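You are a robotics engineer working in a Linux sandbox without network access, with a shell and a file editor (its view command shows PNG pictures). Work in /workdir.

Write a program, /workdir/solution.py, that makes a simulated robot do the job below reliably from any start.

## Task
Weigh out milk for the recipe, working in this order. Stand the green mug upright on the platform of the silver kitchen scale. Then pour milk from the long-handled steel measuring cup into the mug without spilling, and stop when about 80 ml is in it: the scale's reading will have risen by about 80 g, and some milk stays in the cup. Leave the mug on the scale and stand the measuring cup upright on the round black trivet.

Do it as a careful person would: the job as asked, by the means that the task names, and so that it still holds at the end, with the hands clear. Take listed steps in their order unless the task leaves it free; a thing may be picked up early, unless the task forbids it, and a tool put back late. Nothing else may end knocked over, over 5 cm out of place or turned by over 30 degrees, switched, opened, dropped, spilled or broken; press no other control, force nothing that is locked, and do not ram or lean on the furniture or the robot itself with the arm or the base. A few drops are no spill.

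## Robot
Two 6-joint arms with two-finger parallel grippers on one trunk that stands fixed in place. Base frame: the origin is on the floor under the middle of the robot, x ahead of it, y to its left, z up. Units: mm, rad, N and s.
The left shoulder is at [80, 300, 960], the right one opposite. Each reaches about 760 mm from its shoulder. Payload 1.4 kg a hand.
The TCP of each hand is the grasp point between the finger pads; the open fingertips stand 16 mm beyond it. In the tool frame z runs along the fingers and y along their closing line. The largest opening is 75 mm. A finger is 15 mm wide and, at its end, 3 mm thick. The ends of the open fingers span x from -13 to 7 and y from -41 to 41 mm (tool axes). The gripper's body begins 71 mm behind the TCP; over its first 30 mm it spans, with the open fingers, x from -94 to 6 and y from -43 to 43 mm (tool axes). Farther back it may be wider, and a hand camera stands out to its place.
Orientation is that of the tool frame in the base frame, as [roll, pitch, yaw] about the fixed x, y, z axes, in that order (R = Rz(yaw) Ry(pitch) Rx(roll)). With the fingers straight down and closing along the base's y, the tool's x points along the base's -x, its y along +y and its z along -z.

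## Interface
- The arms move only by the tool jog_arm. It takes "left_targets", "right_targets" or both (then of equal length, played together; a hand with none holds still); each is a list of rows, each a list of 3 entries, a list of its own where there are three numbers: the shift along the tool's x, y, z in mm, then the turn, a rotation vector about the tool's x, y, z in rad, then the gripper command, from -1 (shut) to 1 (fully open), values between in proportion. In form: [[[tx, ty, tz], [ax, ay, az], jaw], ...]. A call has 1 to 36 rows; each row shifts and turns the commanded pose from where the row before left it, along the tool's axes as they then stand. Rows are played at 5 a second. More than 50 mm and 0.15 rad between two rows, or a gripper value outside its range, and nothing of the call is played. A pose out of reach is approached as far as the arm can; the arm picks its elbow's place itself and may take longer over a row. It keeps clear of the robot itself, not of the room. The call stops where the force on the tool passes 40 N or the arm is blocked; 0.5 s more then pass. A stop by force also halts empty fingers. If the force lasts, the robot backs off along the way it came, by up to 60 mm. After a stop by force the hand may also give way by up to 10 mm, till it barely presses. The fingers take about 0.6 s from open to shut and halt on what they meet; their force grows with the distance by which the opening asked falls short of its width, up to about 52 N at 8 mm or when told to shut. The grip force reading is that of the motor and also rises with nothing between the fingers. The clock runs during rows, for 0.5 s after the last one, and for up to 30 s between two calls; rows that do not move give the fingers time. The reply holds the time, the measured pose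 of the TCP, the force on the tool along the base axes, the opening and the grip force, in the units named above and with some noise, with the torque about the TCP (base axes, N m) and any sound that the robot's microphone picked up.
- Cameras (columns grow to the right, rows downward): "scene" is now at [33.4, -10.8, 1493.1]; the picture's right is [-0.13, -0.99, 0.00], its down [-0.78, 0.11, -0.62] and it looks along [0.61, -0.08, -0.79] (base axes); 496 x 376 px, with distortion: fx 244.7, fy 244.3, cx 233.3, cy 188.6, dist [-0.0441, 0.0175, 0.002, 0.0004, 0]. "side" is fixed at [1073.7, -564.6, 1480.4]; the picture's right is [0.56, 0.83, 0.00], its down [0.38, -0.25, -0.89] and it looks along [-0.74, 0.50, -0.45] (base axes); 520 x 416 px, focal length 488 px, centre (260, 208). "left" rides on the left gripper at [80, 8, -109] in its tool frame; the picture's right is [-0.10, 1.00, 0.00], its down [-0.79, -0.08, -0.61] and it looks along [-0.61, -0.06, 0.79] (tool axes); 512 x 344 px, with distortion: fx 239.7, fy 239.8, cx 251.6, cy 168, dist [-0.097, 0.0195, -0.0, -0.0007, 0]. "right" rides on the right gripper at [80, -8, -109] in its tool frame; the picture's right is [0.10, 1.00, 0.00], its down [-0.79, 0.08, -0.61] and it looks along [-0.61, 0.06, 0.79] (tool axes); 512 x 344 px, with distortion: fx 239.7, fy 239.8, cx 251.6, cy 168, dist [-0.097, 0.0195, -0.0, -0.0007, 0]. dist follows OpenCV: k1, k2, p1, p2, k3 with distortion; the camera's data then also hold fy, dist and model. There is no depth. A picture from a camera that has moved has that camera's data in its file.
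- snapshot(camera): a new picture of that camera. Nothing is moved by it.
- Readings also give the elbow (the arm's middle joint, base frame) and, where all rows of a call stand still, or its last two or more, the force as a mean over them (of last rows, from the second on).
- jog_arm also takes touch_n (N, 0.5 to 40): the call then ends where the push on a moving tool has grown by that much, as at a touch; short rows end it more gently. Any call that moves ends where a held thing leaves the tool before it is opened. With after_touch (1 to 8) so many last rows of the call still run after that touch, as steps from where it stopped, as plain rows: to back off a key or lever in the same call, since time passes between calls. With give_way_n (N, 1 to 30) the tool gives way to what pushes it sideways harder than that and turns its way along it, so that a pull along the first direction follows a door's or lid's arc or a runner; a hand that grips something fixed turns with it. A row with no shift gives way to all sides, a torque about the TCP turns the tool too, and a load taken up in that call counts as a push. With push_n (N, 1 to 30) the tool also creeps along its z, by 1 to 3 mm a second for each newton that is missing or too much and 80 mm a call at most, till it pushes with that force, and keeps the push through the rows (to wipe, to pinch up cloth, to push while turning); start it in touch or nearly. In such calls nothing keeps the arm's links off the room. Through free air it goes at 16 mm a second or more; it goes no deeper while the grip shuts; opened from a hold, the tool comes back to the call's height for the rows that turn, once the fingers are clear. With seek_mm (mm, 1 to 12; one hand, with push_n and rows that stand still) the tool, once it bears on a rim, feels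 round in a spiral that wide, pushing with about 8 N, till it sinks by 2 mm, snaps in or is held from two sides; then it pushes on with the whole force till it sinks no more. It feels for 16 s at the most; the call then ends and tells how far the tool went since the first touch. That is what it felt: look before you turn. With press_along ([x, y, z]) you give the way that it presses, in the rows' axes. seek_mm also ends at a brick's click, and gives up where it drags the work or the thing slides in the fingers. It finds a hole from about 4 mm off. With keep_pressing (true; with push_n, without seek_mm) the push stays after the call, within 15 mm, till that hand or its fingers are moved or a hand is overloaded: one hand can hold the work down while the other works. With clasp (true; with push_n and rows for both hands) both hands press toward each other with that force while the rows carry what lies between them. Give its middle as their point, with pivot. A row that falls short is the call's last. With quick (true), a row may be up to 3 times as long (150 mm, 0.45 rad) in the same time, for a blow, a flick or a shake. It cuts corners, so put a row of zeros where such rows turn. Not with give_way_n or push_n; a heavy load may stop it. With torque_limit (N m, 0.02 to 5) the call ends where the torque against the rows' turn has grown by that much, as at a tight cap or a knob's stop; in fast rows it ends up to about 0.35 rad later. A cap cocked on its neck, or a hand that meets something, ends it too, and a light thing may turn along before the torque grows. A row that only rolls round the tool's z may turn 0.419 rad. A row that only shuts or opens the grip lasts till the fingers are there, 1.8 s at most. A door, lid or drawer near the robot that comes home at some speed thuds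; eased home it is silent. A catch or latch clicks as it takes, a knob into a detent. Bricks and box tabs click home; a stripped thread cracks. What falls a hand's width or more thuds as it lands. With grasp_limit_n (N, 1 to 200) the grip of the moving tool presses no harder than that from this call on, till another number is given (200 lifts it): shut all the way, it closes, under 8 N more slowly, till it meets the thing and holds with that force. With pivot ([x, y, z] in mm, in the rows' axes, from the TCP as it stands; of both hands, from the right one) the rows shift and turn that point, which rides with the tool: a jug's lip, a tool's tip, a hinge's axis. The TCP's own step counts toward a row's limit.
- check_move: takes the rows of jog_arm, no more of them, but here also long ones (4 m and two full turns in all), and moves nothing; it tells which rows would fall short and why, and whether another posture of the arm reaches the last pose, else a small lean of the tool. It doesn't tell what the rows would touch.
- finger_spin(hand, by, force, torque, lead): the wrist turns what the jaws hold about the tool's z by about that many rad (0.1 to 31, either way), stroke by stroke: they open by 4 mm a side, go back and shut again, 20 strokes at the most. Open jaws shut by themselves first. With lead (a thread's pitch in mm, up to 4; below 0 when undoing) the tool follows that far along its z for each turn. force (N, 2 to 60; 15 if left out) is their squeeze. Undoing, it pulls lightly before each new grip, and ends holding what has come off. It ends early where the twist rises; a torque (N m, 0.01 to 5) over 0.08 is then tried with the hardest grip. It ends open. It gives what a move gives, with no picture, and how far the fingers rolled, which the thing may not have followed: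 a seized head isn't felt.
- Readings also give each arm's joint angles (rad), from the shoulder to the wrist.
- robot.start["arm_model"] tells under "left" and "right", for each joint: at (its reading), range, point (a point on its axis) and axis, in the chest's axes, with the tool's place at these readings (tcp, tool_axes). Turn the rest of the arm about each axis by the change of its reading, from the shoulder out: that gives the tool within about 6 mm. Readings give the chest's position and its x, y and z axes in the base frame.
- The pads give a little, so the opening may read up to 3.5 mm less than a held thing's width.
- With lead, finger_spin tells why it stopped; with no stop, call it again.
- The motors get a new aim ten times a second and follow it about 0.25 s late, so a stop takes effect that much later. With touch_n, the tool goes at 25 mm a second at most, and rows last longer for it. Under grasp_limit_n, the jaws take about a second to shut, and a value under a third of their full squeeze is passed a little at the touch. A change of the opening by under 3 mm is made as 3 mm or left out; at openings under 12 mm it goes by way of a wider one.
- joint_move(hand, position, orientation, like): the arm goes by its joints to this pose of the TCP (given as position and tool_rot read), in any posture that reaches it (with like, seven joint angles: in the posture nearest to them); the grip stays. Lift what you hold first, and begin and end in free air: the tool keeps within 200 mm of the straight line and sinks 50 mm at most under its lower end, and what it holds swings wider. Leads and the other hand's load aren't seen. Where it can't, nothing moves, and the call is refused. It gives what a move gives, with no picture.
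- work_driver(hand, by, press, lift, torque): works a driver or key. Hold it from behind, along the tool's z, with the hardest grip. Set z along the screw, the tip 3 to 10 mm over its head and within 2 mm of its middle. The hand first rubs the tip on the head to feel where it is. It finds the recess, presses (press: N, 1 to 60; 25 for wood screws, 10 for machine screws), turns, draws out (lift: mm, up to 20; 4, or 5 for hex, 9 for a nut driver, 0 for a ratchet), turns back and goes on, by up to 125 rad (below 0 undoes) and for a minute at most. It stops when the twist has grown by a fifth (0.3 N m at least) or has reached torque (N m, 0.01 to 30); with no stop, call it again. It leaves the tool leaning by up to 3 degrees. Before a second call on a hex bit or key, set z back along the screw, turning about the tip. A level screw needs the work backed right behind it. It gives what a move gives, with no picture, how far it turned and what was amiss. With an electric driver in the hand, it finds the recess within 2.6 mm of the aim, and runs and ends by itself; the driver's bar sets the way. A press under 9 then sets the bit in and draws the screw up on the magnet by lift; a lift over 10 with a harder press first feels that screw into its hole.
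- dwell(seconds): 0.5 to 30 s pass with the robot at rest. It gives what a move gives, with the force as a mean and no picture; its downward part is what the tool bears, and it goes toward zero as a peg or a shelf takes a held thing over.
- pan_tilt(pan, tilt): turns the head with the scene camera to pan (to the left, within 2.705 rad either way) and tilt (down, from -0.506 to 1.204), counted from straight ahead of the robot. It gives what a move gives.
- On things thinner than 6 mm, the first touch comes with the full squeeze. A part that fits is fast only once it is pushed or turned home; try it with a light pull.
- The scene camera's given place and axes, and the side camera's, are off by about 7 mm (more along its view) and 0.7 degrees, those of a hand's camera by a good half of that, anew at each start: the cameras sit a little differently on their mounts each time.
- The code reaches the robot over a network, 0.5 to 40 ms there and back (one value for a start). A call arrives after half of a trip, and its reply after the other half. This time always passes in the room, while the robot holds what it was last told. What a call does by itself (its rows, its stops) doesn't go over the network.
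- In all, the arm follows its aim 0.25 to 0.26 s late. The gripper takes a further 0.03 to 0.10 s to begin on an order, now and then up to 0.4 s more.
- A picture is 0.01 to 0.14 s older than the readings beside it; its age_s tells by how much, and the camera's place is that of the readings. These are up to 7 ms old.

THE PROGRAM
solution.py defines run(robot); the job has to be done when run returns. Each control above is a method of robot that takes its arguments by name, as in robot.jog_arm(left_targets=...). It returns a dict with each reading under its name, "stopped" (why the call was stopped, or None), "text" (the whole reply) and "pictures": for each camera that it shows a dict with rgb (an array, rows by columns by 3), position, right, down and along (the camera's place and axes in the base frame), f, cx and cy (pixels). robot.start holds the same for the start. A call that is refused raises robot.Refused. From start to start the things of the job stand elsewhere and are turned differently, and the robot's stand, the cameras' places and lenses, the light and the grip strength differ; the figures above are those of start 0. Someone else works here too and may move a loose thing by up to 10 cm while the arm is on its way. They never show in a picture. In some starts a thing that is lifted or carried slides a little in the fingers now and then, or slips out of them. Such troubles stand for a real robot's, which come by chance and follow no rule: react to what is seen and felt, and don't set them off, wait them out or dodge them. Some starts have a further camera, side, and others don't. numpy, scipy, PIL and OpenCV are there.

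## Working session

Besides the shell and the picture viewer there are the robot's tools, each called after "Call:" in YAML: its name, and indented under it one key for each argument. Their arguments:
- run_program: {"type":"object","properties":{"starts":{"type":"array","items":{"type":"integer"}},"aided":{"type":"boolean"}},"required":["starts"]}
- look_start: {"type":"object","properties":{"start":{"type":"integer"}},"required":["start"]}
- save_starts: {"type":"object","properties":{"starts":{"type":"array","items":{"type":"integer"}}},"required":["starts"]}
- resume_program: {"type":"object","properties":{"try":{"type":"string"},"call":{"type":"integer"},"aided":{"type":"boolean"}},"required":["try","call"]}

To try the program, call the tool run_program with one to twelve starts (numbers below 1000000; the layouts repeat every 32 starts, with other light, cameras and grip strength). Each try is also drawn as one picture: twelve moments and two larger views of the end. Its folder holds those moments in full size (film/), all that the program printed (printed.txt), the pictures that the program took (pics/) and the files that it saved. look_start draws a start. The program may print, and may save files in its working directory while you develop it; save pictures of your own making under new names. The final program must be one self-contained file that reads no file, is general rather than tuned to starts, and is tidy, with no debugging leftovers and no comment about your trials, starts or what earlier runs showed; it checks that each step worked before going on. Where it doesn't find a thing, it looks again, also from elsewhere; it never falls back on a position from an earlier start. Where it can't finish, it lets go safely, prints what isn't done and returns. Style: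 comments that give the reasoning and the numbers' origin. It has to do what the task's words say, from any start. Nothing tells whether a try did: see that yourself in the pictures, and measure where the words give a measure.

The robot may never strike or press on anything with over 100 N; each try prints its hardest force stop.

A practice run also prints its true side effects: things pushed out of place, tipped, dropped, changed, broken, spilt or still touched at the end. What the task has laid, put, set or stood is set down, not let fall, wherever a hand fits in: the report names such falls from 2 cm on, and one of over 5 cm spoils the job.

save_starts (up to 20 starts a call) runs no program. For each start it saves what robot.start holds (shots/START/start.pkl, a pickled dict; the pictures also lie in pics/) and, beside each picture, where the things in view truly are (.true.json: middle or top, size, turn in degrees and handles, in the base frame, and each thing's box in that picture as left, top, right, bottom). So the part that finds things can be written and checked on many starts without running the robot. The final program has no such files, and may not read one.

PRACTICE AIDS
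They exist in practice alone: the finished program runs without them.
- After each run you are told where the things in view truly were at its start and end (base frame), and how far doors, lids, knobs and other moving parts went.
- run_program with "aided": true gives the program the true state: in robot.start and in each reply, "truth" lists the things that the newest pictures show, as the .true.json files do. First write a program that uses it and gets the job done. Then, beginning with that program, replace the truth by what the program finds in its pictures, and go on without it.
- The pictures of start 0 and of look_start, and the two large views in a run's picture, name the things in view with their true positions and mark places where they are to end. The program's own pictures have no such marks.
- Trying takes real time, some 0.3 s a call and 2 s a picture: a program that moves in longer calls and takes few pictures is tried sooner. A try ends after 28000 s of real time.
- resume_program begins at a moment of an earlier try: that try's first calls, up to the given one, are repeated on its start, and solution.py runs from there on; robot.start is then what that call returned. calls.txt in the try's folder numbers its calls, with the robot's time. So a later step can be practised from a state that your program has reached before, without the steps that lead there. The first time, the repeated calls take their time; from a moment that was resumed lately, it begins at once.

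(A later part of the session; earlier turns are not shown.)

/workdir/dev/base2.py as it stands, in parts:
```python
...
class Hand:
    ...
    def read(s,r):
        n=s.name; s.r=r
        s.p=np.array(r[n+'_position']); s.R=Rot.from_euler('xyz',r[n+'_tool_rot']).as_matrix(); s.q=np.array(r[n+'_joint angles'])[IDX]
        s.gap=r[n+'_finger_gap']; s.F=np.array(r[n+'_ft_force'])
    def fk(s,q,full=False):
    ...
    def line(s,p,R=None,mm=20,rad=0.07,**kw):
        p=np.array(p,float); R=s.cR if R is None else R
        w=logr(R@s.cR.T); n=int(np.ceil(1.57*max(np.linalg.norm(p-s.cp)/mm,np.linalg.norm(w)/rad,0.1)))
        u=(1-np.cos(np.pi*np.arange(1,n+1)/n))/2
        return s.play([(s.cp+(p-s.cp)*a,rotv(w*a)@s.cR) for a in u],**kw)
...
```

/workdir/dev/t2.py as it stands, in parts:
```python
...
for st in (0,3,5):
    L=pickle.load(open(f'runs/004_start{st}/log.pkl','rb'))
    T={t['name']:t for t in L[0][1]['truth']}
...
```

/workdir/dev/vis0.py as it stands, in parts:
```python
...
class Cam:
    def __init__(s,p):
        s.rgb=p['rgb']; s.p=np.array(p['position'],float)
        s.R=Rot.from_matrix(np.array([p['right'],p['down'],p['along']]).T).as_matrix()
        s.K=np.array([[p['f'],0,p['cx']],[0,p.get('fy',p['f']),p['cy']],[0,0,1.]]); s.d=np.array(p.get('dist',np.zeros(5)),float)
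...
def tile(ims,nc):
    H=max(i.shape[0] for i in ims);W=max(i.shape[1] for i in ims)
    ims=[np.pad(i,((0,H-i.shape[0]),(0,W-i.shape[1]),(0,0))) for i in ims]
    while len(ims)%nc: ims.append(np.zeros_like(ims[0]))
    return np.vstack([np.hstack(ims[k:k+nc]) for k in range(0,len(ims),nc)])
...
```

View /workdir/dev/a.png

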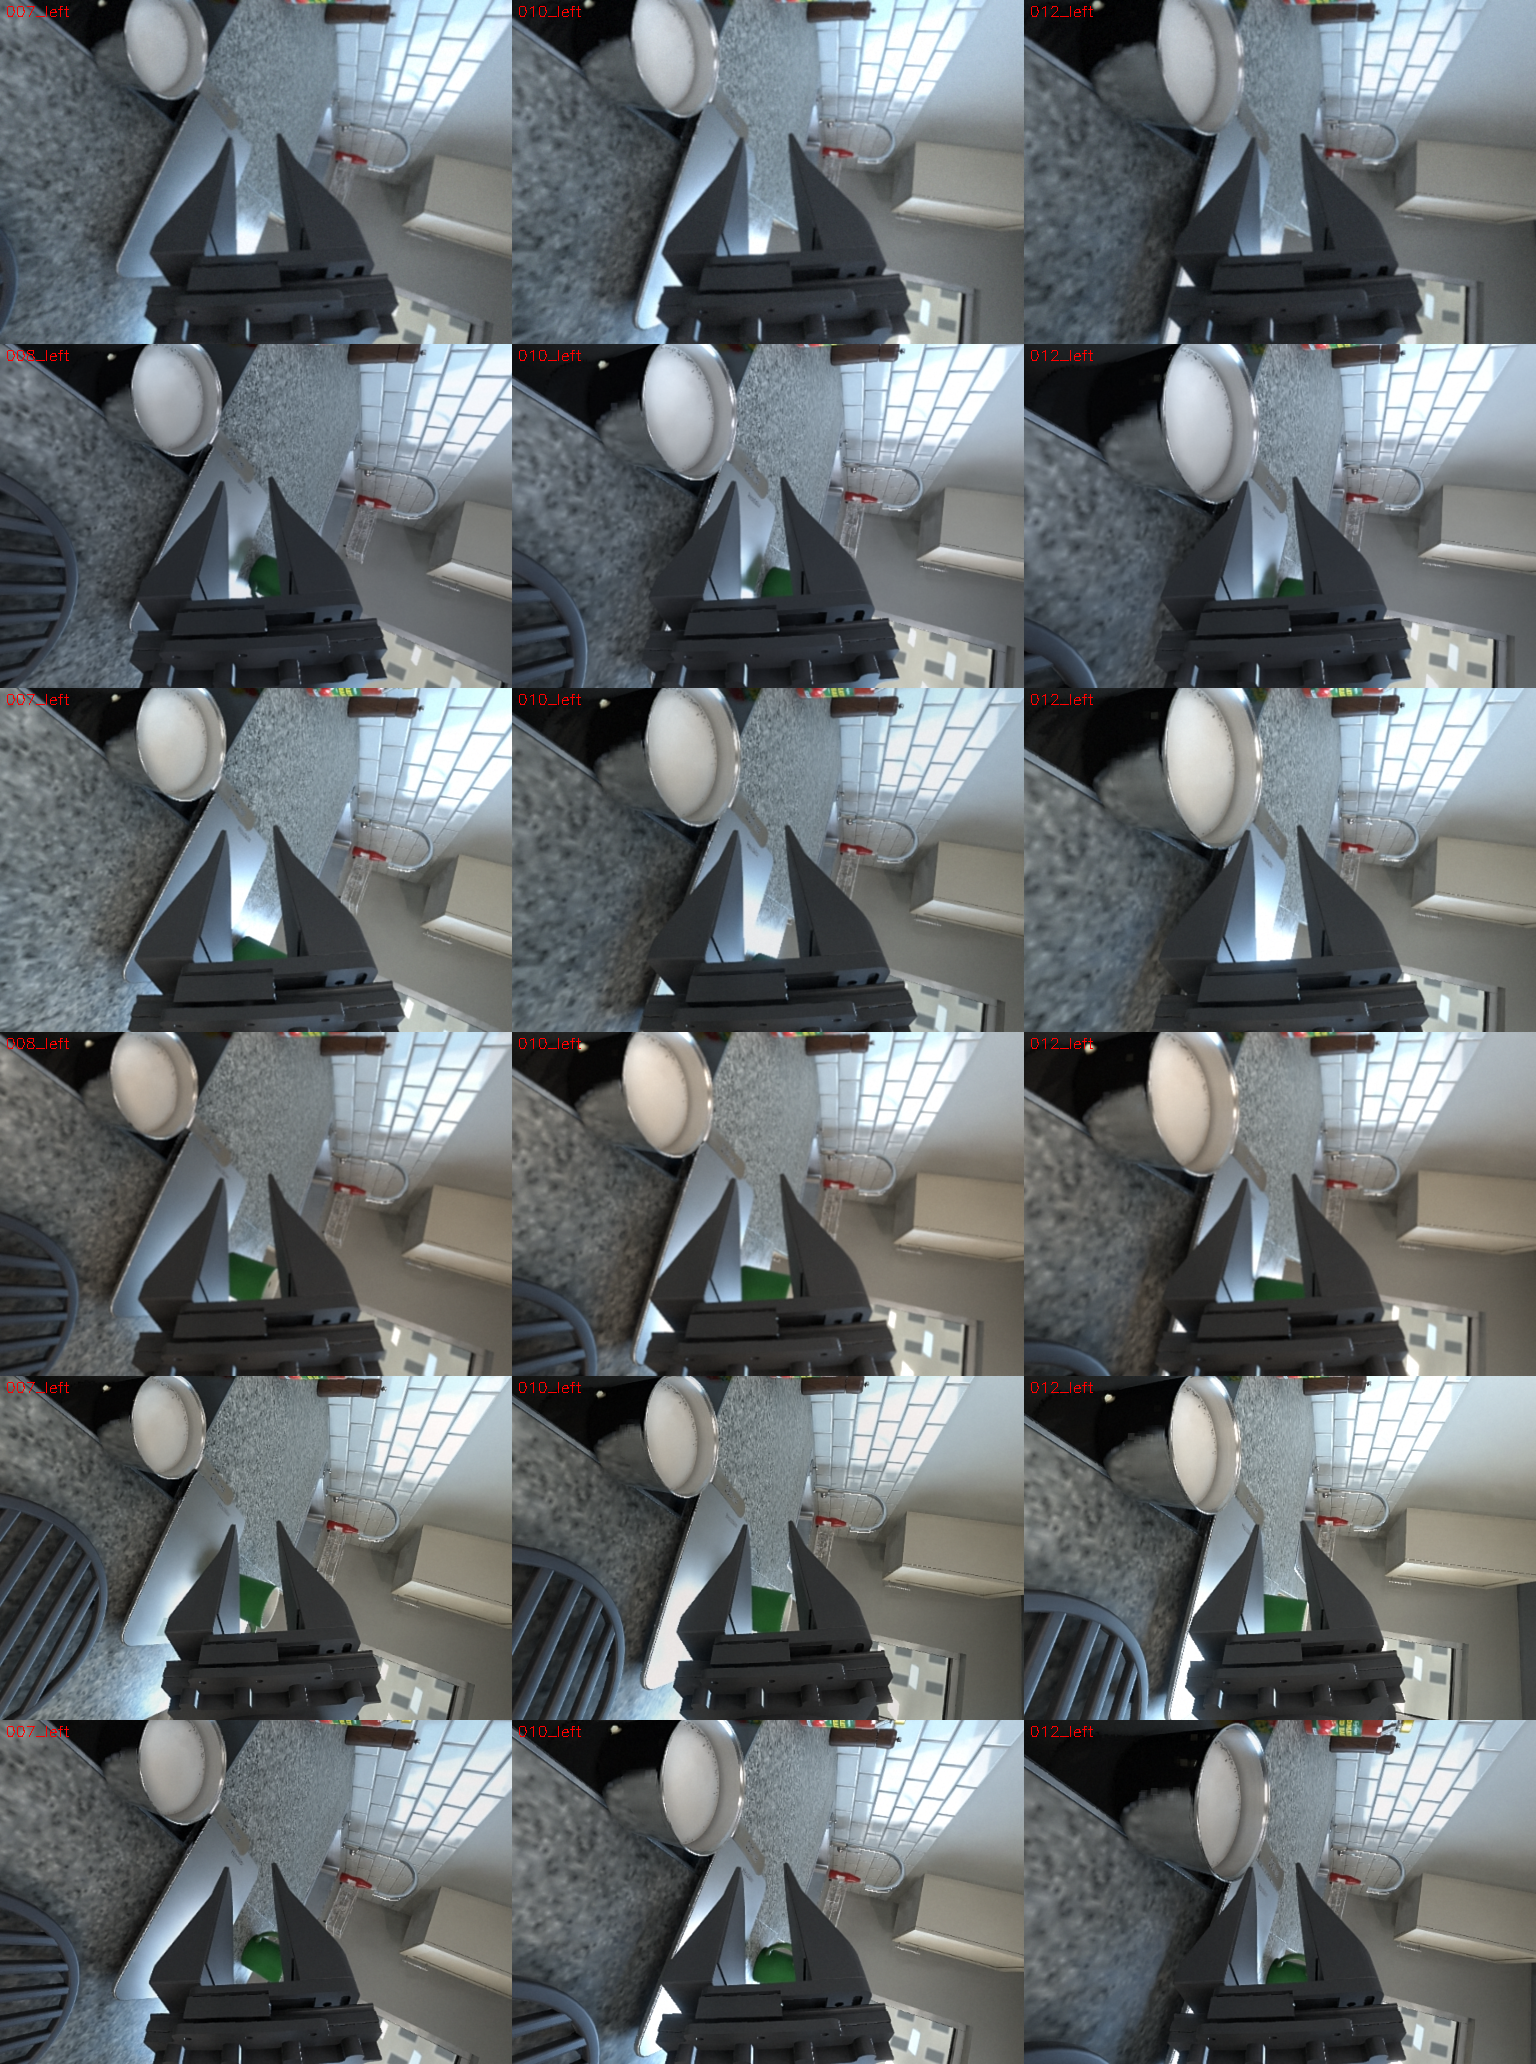

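```bash
cd /workdir; cat > dev/t3.py <<'E'
exec(open('dev/vis0.py').read())
ims=[]
for st in (0,3,5,12,20,30):
    L=pickle.load(open(f'runs/006_start{st}/log.pkl','rb'))
    P=[l for l in L if l[0]=='pic']
    im=P[1][2]['pictures']['left']['rgb'][0:170,100:280,::-1]
    ims.append(cv2.resize(im,None,fx=3,fy=3,interpolation=cv2.INTER_CUBIC))
cv2.imwrite('dev/a.png',tile(ims,3))
E
python3 dev/t3.py
```

```text
(no output)
```

View /workdir/dev/a.png

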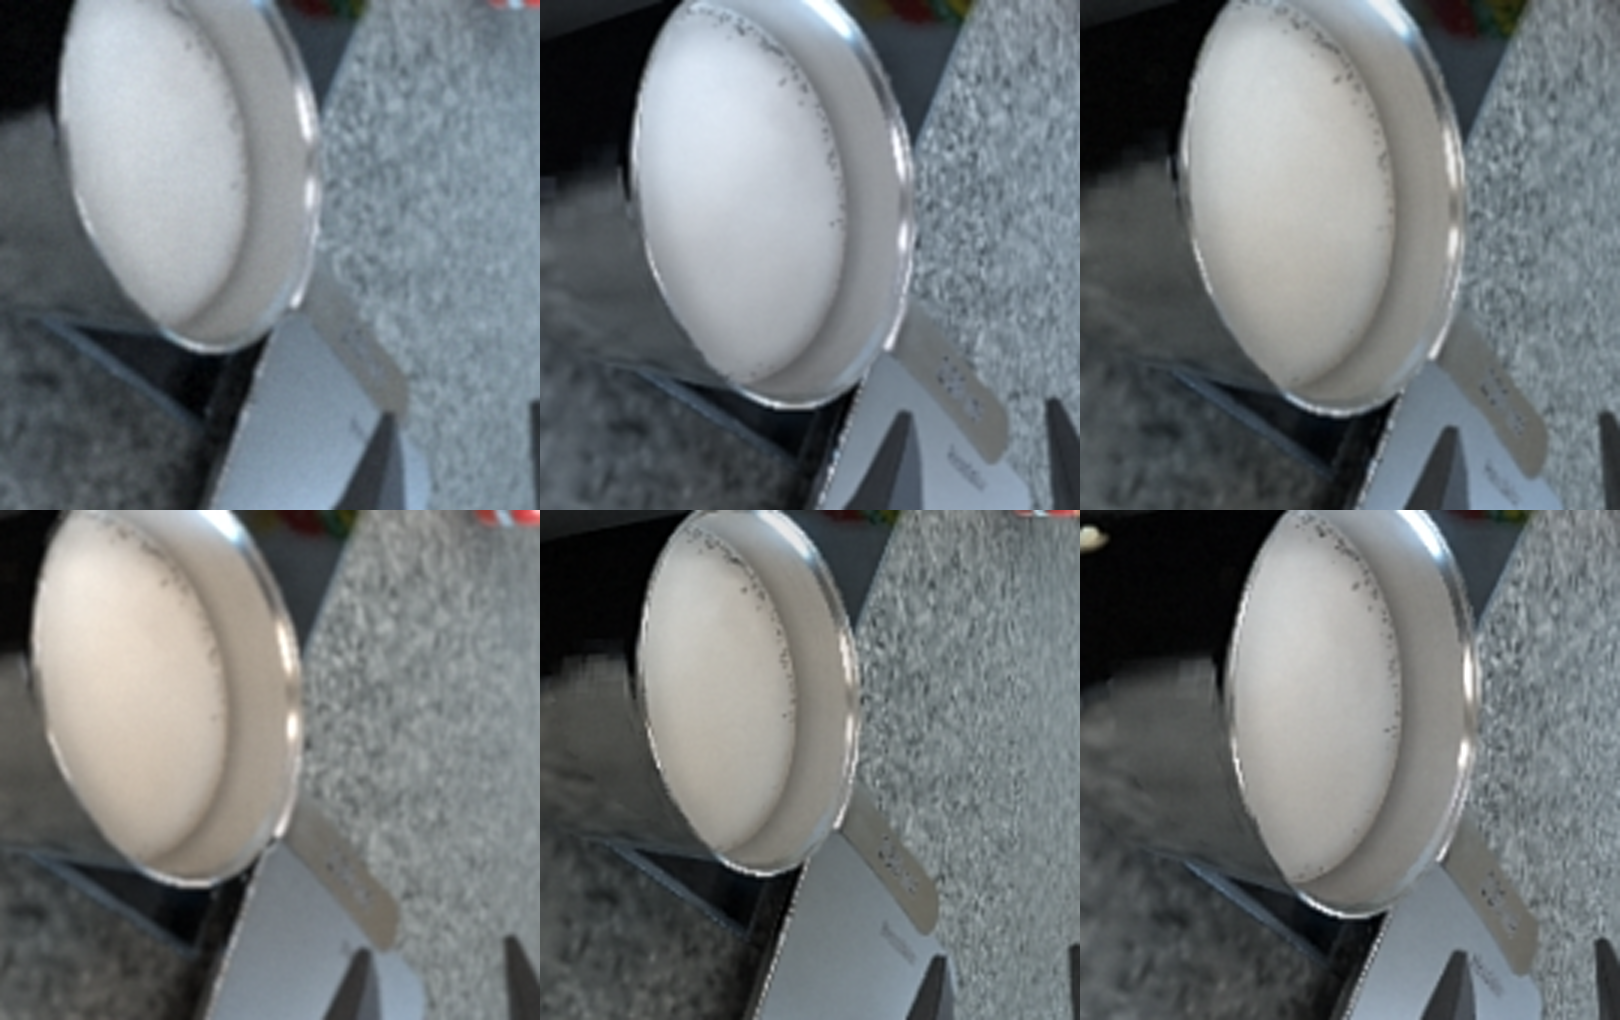

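```bash
cd /workdir; mkdir -p src; cat > src/p1_geom.py <<'E'
import itertools

import cv2
import numpy as np
from scipy.optimize import least_squares, minimize
from scipy.spatial.transform import Rotation

UP = np.array([0.0, 0.0, 1.0])


def turn(vector):
    return Rotation.from_rotvec(vector).as_matrix()


def turn_of(matrix):
    return Rotation.from_matrix(matrix).as_rotvec()


def heading(degrees):
    a = np.radians(degrees)
    return np.stack([np.cos(a), np.sin(a), np.zeros_like(a)], -1)


def bearing(vector):
    return float(np.degrees(np.arctan2(vector[1], vector[0])))


def wrap(degrees):
    return (degrees + 180.0) % 360.0 - 180.0


def at_height(point, z):
    return np.array([point[0], point[1], z], float)


def apart(a, b):
    return float(np.hypot(a[0] - b[0], a[1] - b[1]))


def tool(yaw, tilt, roll):
    """Tool axes: the fingers lean by `tilt` from straight down toward the bearing `yaw`, then roll."""
    yaw, tilt, roll = np.radians([yaw, tilt, roll])
    return turn(UP * yaw) @ turn([0, -tilt, 0]) @ np.diag([-1.0, 1.0, -1.0]) @ turn(UP * roll)


def grid(*axes):
    return np.stack(np.meshgrid(*axes, indexing="ij"), -1).reshape(-1, len(axes))


def span(half, step):
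    n = int(round(half / step))
    return np.arange(-n, n + 1) * float(step)


class View:
    """One picture with its camera."""

    def __init__(self, picture):
        self.rgb = np.asarray(picture["rgb"])
        self.grey = cv2.cvtColor(self.rgb, cv2.COLOR_RGB2GRAY).astype(np.float32)
        self.free = np.ones(self.grey.shape, np.float32)
        self.place = np.array(picture["position"], float)
        axes = np.array([picture["right"], picture["down"], picture["along"]], float).T
        self.axes = Rotation.from_matrix(axes).as_matrix()
        self.focal = np.array([picture["f"], picture.get("fy", picture["f"])], float)
        self.middle = np.array([picture["cx"], picture["cy"]], float)
        self.dist = np.array(picture.get("dist", np.zeros(5)), float)

    def project(self, points):
        local = (points - self.place) @ self.axes
        depth = np.maximum(local[..., 2], 1e-3)
        x, y = local[..., 0] / depth, local[..., 1] / depth
        k1, k2, p1, p2, k3 = self.dist
        r2 = np.minimum(x * x + y * y, 3.0)
        gain = 1 + r2 * (k1 + r2 * (k2 + r2 * k3))
        x, y = np.clip(x, -9, 9), np.clip(y, -9, 9)
        u = x * gain + 2 * p1 * x * y + p2 * (r2 + 2 * x * x)
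        v = y * gain + 2 * p2 * x * y + p1 * (r2 + 2 * y * y)
        return np.stack([u, v], -1) * self.focal + self.middle

    def rays(self, pixels):
        (fx, fy), (cx, cy) = self.focal, self.middle
        matrix = np.array([[fx, 0, cx], [0, fy, cy], [0, 0, 1]])
        flat = cv2.undistortPoints(np.array(pixels, float).reshape(-1, 1, 2), matrix, self.dist)[:, 0]
        rays = np.c_[flat, np.ones(len(flat))] @ self.axes.T
        return rays / np.linalg.norm(rays, axis=1, keepdims=True)

    def on_level(self, pixels, z):
        rays = self.rays(pixels)
        return self.place + rays * ((z - self.place[2]) / rays[:, 2:])

    def swing(self, rotation, about):
        self.place = about + rotation @ (self.place - about)
        self.axes = rotation @ self.axes

    def hide(self, points, margin):
        hull = cv2.convexHull(np.int32(self.project(points)))
        cv2.fillConvexPoly(self.free, hull, 0.0)
        cv2.polylines(self.free, [hull], True, 0.0, 2 * margin)


def sample(image, pixels):
    """The image's values at these pixels, of any array shape; zero outside it."""
    flat = np.float32(pixels).reshape(-1, 2)
    count = len(flat)
    flat = np.pad(flat, ((0, -count % 1024), (0, 0))).reshape(-1, 1024, 2)
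    values = cv2.remap(image, flat, None, cv2.INTER_LINEAR)
    return values.reshape(-1, *image.shape[2:])[:count].reshape(pixels.shape[:-1] + image.shape[2:])


FIN = np.array([[5, 16, 3], [-7, 16, 3], [-23, -9, 8], [-43, -28, 15], [-94, -47, 23], [-94, -62, 23],
                [10, -62, 23], [10, -47, 23]], float)
RAIL = grid([-94.0, 6.0], [-44.0, 44.0], [-83.0, -62.0])


def gripper_parts(gap):
    parts = [RAIL]
    for side in (-1, 1):
        inner = np.c_[FIN[:, 0], np.full(len(FIN), side * gap / 2), FIN[:, 1]]
        parts.append(np.vstack([inner, inner + np.outer(FIN[:, 2], [0, side, 0])]))
    return parts


def line_segments(view):
    """Straight edges in the picture: the normal of each one's plane of sight, its middle ray and its length."""
    big = cv2.resize(np.uint8(view.grey), None, fx=2, fy=2, interpolation=cv2.INTER_CUBIC)
    found = cv2.createLineSegmentDetector(cv2.LSD_REFINE_STD, 0.6).detect(big)[0]
    ends = np.zeros((0, 2, 2)) if found is None else found.reshape(-1, 2, 2) / 2 - 0.25
    length = np.linalg.norm(ends[:, 0] - ends[:, 1], axis=1)
    keep = length > 9
    if keep.sum() < 20:
        return None
    ends, length = ends[keep], length[keep]
    keep = sample(view.free, ends.mean(1)) > 0.5
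    a, b = view.rays(ends[keep, 0]), view.rays(ends[keep, 1])
    normal, middle = np.cross(a, b), a + b
    return (normal / np.linalg.norm(normal, axis=1, keepdims=True),
            middle / np.linalg.norm(middle, axis=1, keepdims=True), length[keep])


def square_up(view, room, guess):
    """The small turn of the camera that makes the room's edges run along its three axes."""
    segments = line_segments(view)
    if segments is None:
        return None
    normal, middle, length = segments

    def skew(turns):
        axes = np.swapaxes(turn(turns), -1, -2) @ room
        return (normal @ axes) / np.sqrt(np.maximum(1 - (middle @ axes) ** 2, 0.02))

    turns = guess + np.radians(grid(*[span(8, 1)] * 3))
    votes = np.exp(-0.5 * (np.abs(skew(turns)).min(-1) / 0.02) ** 2) @ np.minimum(length, 40)
    best = turns[votes.argmax()]
    sigma = np.hypot(0.25 / length, 0.002)
    rows = np.arange(len(length))
    for gate in (6, 4, 3):
        error = np.abs(skew(best))
        axis = error.argmin(1)
        used = (error[rows, axis] < gate * sigma + 0.005) & (np.sort(error, 1)[:, 1] > 0.05)
        fit = least_squares(lambda w: np.r_[(skew(w)[rows, axis] / sigma)[used], (w - guess) / 0.05], best,
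                            loss="cauchy")
        best = fit.x
    spread = np.sqrt(np.linalg.eigvalsh(np.linalg.inv(fit.jac.T @ fit.jac)).max())
    return best, spread, int(used.sum())


def ring(radius, count=72):
    return radius * heading(np.arange(count) * 360.0 / count)


def slopes(image, blur):
    smooth = cv2.GaussianBlur(image, (0, 0), blur)
    return np.dstack([cv2.Sobel(smooth, cv2.CV_32F, 1, 0), cv2.Sobel(smooth, cv2.CV_32F, 0, 1)]) / 8


def step_across(view, gradient, outline, outward):
    """How steeply the image falls from inside to outside at each point of a 3-D outline."""
    pixels = view.project(outline)
    along = view.project(outline + np.cross(UP, outward) * 0.02) - pixels
    normal = along[..., ::-1] * [1, -1]
    normal *= np.sign(np.sum(normal * (view.project(outline + outward * 0.02) - pixels), -1, keepdims=True))
    normal /= np.linalg.norm(normal, axis=-1, keepdims=True) + 1e-9
    return -np.sum(sample(gradient, pixels) * normal, -1), sample(view.free, pixels)


def climb(score, start, step):
    start = np.array(start, float)
    simplex = np.vstack([start, start + np.diag(np.broadcast_to(step, start.shape))])
    best = minimize(lambda x: -score(x), start, method="Nelder-Mead",
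                    options=dict(initial_simplex=simplex, xatol=0.05, fatol=1e-4))
    return best.x, -best.fun


def fit_mouth(view, guess, reach, radius=38.5):
    circle = ring(radius)
    shade = np.sqrt(view.grey)

    def scorer(blur):
        gradient = slopes(shade, blur) * blur

        def score(centres):
            fall, seen = step_across(view, gradient, centres[..., None, :] + circle, circle)
            return np.sum(np.tanh(fall / 0.6) * seen, -1) / np.maximum(seen.sum(-1), 0.7 * len(circle))
        return score

    centres = guess + grid(span(reach, 3), span(reach, 3), span(15, 3))
    best = centres[scorer(3.0)(centres).argmax()]
    for blur in (2.0, 1.0):
        best, quality = climb(scorer(blur), best, 1.5)
    return best, quality
E
cat > dev/dbg.py <<'E'
import pickle
np.set_printoptions(precision=2,suppress=True,linewidth=200)
def draw(im,cam,X,col,sc=1,closed=True):
    if closed: X=np.vstack([X,X[:1]])
    uv=cam.project(X); ok=((X-cam.place)@cam.axes[:,2]>10)&(np.abs(uv)<2000).all(1)
    for i in range(len(uv)-1):
        if ok[i] and ok[i+1]: cv2.line(im,tuple(np.int32(((uv[i]+.5)*sc-.5)*16)),tuple(np.int32(((uv[i+1]+.5)*sc-.5)*16)),col,1,cv2.LINE_AA,4)
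def rect(c,a,b):
    P=np.array([[a,b,0],[-a,b,0],[-a,-b,0],[a,-b,0],[a,b,0]])
    return np.array(c)+np.vstack([np.linspace(P[i],P[i+1],20) for i in range(4)])
def tile(ims,nc):
    H=max(i.shape[0] for i in ims);W=max(i.shape[1] for i in ims)
    ims=[np.pad(i,((0,H-i.shape[0]),(0,W-i.shape[1]),(0,0))) for i in ims]
    while len(ims)%nc: ims.append(np.zeros_like(ims[0]))
    return np.vstack([np.hstack(ims[k:k+nc]) for k in range(0,len(ims),nc)])
def big(v,sc): return cv2.resize(v.rgb[:,:,::-1],None,fx=sc,fy=sc,interpolation=cv2.INTER_CUBIC)
def rectify(cam,o,ex,ey,xr,yr,ppm):
    xs=np.arange(xr[0],xr[1],1/ppm); ys=np.arange(yr[0],yr[1],1/ppm)
    X=np.array(o)+xs[None,:,None]*np.array(ex)+ys[:,None,None]*np.array(ey)
    uv=cam.project(X).astype(np.float32)
    return cv2.remap(cam.rgb,uv[...,0],uv[...,1],cv2.INTER_CUBIC)
def gridim(im,xr,yr,ppm,step=10):
    im=im[:,:,::-1].copy(); ov=im.copy()
    for x in range(int(np.ceil(xr[0]/step))*step,int(xr[1]),step):
        u=int((x-xr[0])*ppm); cv2.line(ov,(u,0),(u,im.shape[0]),(0,0,255) if x==0 else (0,255,255),1)
    for y in range(int(np.ceil(yr[0]/step))*step,int(yr[1]),step):
        v=int((y-yr[0])*ppm); cv2.line(ov,(0,v),(im.shape[1],v),(0,0,255) if y==0 else (0,255,255),1)
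    im=cv2.addWeighted(im,0.8,ov,0.2,0)
    for x in range(int(np.ceil(xr[0]/step/2))*step*2,int(xr[1]),step*2): cv2.putText(im,str(x),(int((x-xr[0])*ppm),10),0,0.35,(0,0,255))
    for y in range(int(np.ceil(yr[0]/step/2))*step*2,int(yr[1]),step*2): cv2.putText(im,str(y),(0,int((y-yr[0])*ppm)),0,0.35,(0,0,255))
    return im
def hand_view(entry,name):
    _,tag,r,H=entry; v=View(r['pictures'][name]); h=H[name]
    p=np.array(h[name+'_position']); R=Rotation.from_euler('xyz',h[name+'_tool_rot']).as_matrix()
    for part in gripper_parts(h[name+'_finger_gap']): v.hide(p+part@R.T,8)
    return v,p,R
E
cat > dev/t4.py <<'E'
exec(open('src/p1_geom.py').read()); exec(open('dev/dbg.py').read())
import time
ims=[]
for st in (0,3,5,12,20,30):
    L=pickle.load(open(f'runs/006_start{st}/log.pkl','rb'))
    T={t['name']:t for t in L[0][1]['truth']}
    S=np.array(T['kitchen scale pan']['top']); C=S+[71,166.5,33]
    for k,e in enumerate([l for l in L if l[0]=='pic']):
        t0=time.time()
        v,p,R=hand_view(e,'left')
        v.hide(np.array(T['trivet']['centre'])+ring(95)+[0,0,9],5) if 0 else None
        w,sp,n=square_up(v,np.eye(3),np.zeros(3)); v.swing(turn(w),p)
        c,q=fit_mouth(v,C,18)
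        print(st,k,'w',np.degrees(w),round(np.degrees(sp),2),n,'tcp err',C-c,round(q,2),round(time.time()-t0,1))
        im=big(v,1); im[v.free<.5]=im[v.free<.5]//2+np.uint8([60,0,0])
        draw(im,v,c+ring(38.5),(0,255,0)); draw(im,v,rect(c-C+S+[-18,0,0],110,85),(0,0,255)); draw(im,v,rect(c+[0,-82.5,-1],8,43.5),(0,255,255))
        draw(im,v,c-C+np.array(T['trivet']['centre'])+ring(90)+[0,0,6],(255,0,0))
        if k==1: ims.append(im)
cv2.imwrite('dev/a.png',tile(ims,3))
E
python3 dev/t4.py
```

```text
0 0 w [-1.84 -0.47  1.36] 0.16 157 tcp err [-1.6  -2.89 -6.79] 0.88 0.2
0 1 w [-1.86 -0.37  0.82] 0.16 136 tcp err [-3.08 -4.18 -4.58] 0.77 0.2
0 2 w [-1.96 -0.44  0.48] 0.16 140 tcp err [-3.4  -3.17 -2.91] 0.64 0.2
3 0 w [ 2.09  2.15 -0.06] 0.12 175 tcp err [  8.43  -3.67 -20.55] 0.89 0.2
3 1 w [ 2.14  2.1  -0.12] 0.14 167 tcp err [  8.43  -4.09 -18.39] 0.84 0.2
3 2 w [2.26 2.06 0.05] 0.12 172 tcp err [  9.35  -3.66 -17.81] 0.8 0.2
5 0 w [1.38 2.36 1.62] 0.13 178 tcp err [ 10.78  -5.68 -25.78] 0.91 0.2
5 1 w [1.27 2.68 1.59] 0.15 158 tcp err [-12.37  20.73  22.56] 0.53 0.2
5 2 w [0.89 2.57 1.53] 0.13 184 tcp err [2.31 7.27 8.43] 0.4 0.2
12 0 w [-1.46 -0.72  1.14] 0.19 173 tcp err [ 5.71 -3.2  -6.46] 0.89 0.2
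12 1 w [-1.33 -0.81  0.63] 0.12 147 tcp err [ 3.99 -2.41 -1.27] 0.82 0.2
12 2 w [-1.59 -0.93  0.3 ] 0.2 143 tcp err [ 3.09 -2.03  0.01] 0.73 0.2
20 0 w [-4.08 -0.99  5.22] 0.21 181 tcp err [-3.54  8.65  2.77] 0.93 0.2
20 1 w [-4.03 -0.79 -0.81] 0.13 159 tcp err [-6.63 15.44  5.34] 0.85 0.2
20 2 w [-3.93 -0.83 -1.15] 0.12 165 tcp err [-7.95 16.17  6.5 ] 0.68 0.2
30 0 w [-2.96  4.87  2.04] 0.12 188 tcp err [  8.91   3.15 -20.94] 0.89 0.2
30 1 w [-3.21  4.91  1.33] 0.15 176 tcp err [  9.88   2.95 -19.9 ] 0.73 0.2
30 2 w [-3.41  4.92  1.37] 0.11 171 tcp err [ 10.08   6.36 -18.67] 0.72 0.2
```

View /workdir/dev/a.png

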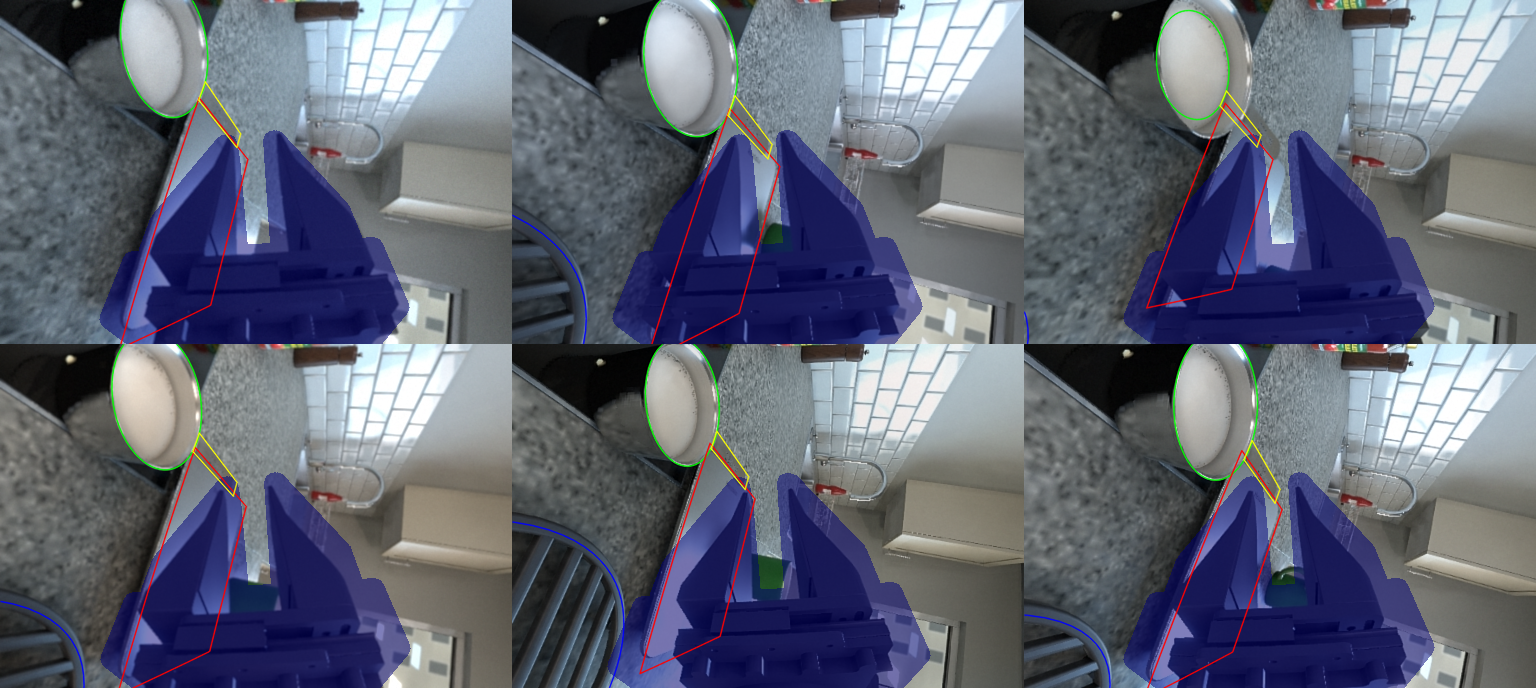

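```bash
cd /workdir; cat > dev/t5.py <<'E'
exec(open('src/p1_geom.py').read()); exec(open('dev/dbg.py').read())
def rbox(a,b,r,step=6):
    P=[];N=[]
    for k,(sx,sy) in enumerate(((1,1),(-1,1),(-1,-1),(1,-1))):
        c=np.array([sx*(a-r),sy*(b-r),0])
        if r>0:
          for t in np.linspace(0,90,5): n=heading(90.*k+t); P.append(c+r*n); N.append(n)
        n=heading(90.*k+90); d=heading(90.*k+180); ln=2*((a if k%2==0 else b)-r)
        for t in np.arange(step/2,ln,step): P.append(c+r*n+t*d); N.append(n)
    return np.array(P),np.array(N)
ims=[]
for st,k in ((0,2),(3,2),(5,2)):
    L=pickle.load(open(f'runs/004_start{st}/log.pkl','rb'))
    T={t['name']:t for t in L[0][1]['truth']}; S=np.array(T['kitchen scale pan']['top'])+[-18,0,0]
    v=View(L[k][1]['pictures']['right']); R=v.axes@np.linalg.inv(np.array([[.1,1,0],[-.79,.08,-.61],[-.61,.06,.79]]).T); p=v.place-R@[80,-8,-109]
    for part in gripper_parts(75): v.hide(p+part@R.T,6)
    w,sp,n=square_up(v,np.eye(3),np.zeros(3)); v.swing(turn(w),p)
    P,N=rbox(110,85,16)
    def scorer(blur):
        g=slopes(np.sqrt(v.grey),blur)*blur
        def sc(c):
            f,s=step_across(v,g,c[...,None,:]+P,N); return np.sum(np.tanh(np.abs(f)/.5)*s,-1)/len(P)
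        return sc
    cs=S+grid(span(30,3),span(30,3),span(30,3)); b=cs[scorer(2.5)(cs).argmax()]
    b,q=climb(scorer(1.2),b,1.5); print(S-b,q)
    ims.append(gridim(rectify(v,b,[0,-1,0],[-1,0,0],(-95,95),(-120,120),2.8),(-95,95),(-120,120),2.8))
    if st==3:
        im2=gridim(rectify(v,b,[0,-1,0],[-1,0,0],(-50,90),(60,120),7),(-50,90),(60,120),7,5)
L=pickle.load(open('runs/003_start7/log.pkl','rb'))
v=View(L[0][1]['pictures']['side']); 
im3=cv2.resize(cv2.imread('runs/006_start20/pics/007_left.png')[100:344,0:200],None,fx=1.7,fy=1.7)
cv2.imwrite('dev/a.png',tile([tile(ims,3),tile([im2,im3],2)[:,:1596]],1))
E
python3 dev/t5.py
```

```text
[-1.62 -8.29 -6.29] 0.6827050713556104
[-1.51  1.88  1.45] 0.6801901205281451
[-4.42 -2.05 12.01] 0.6846624861920176
```

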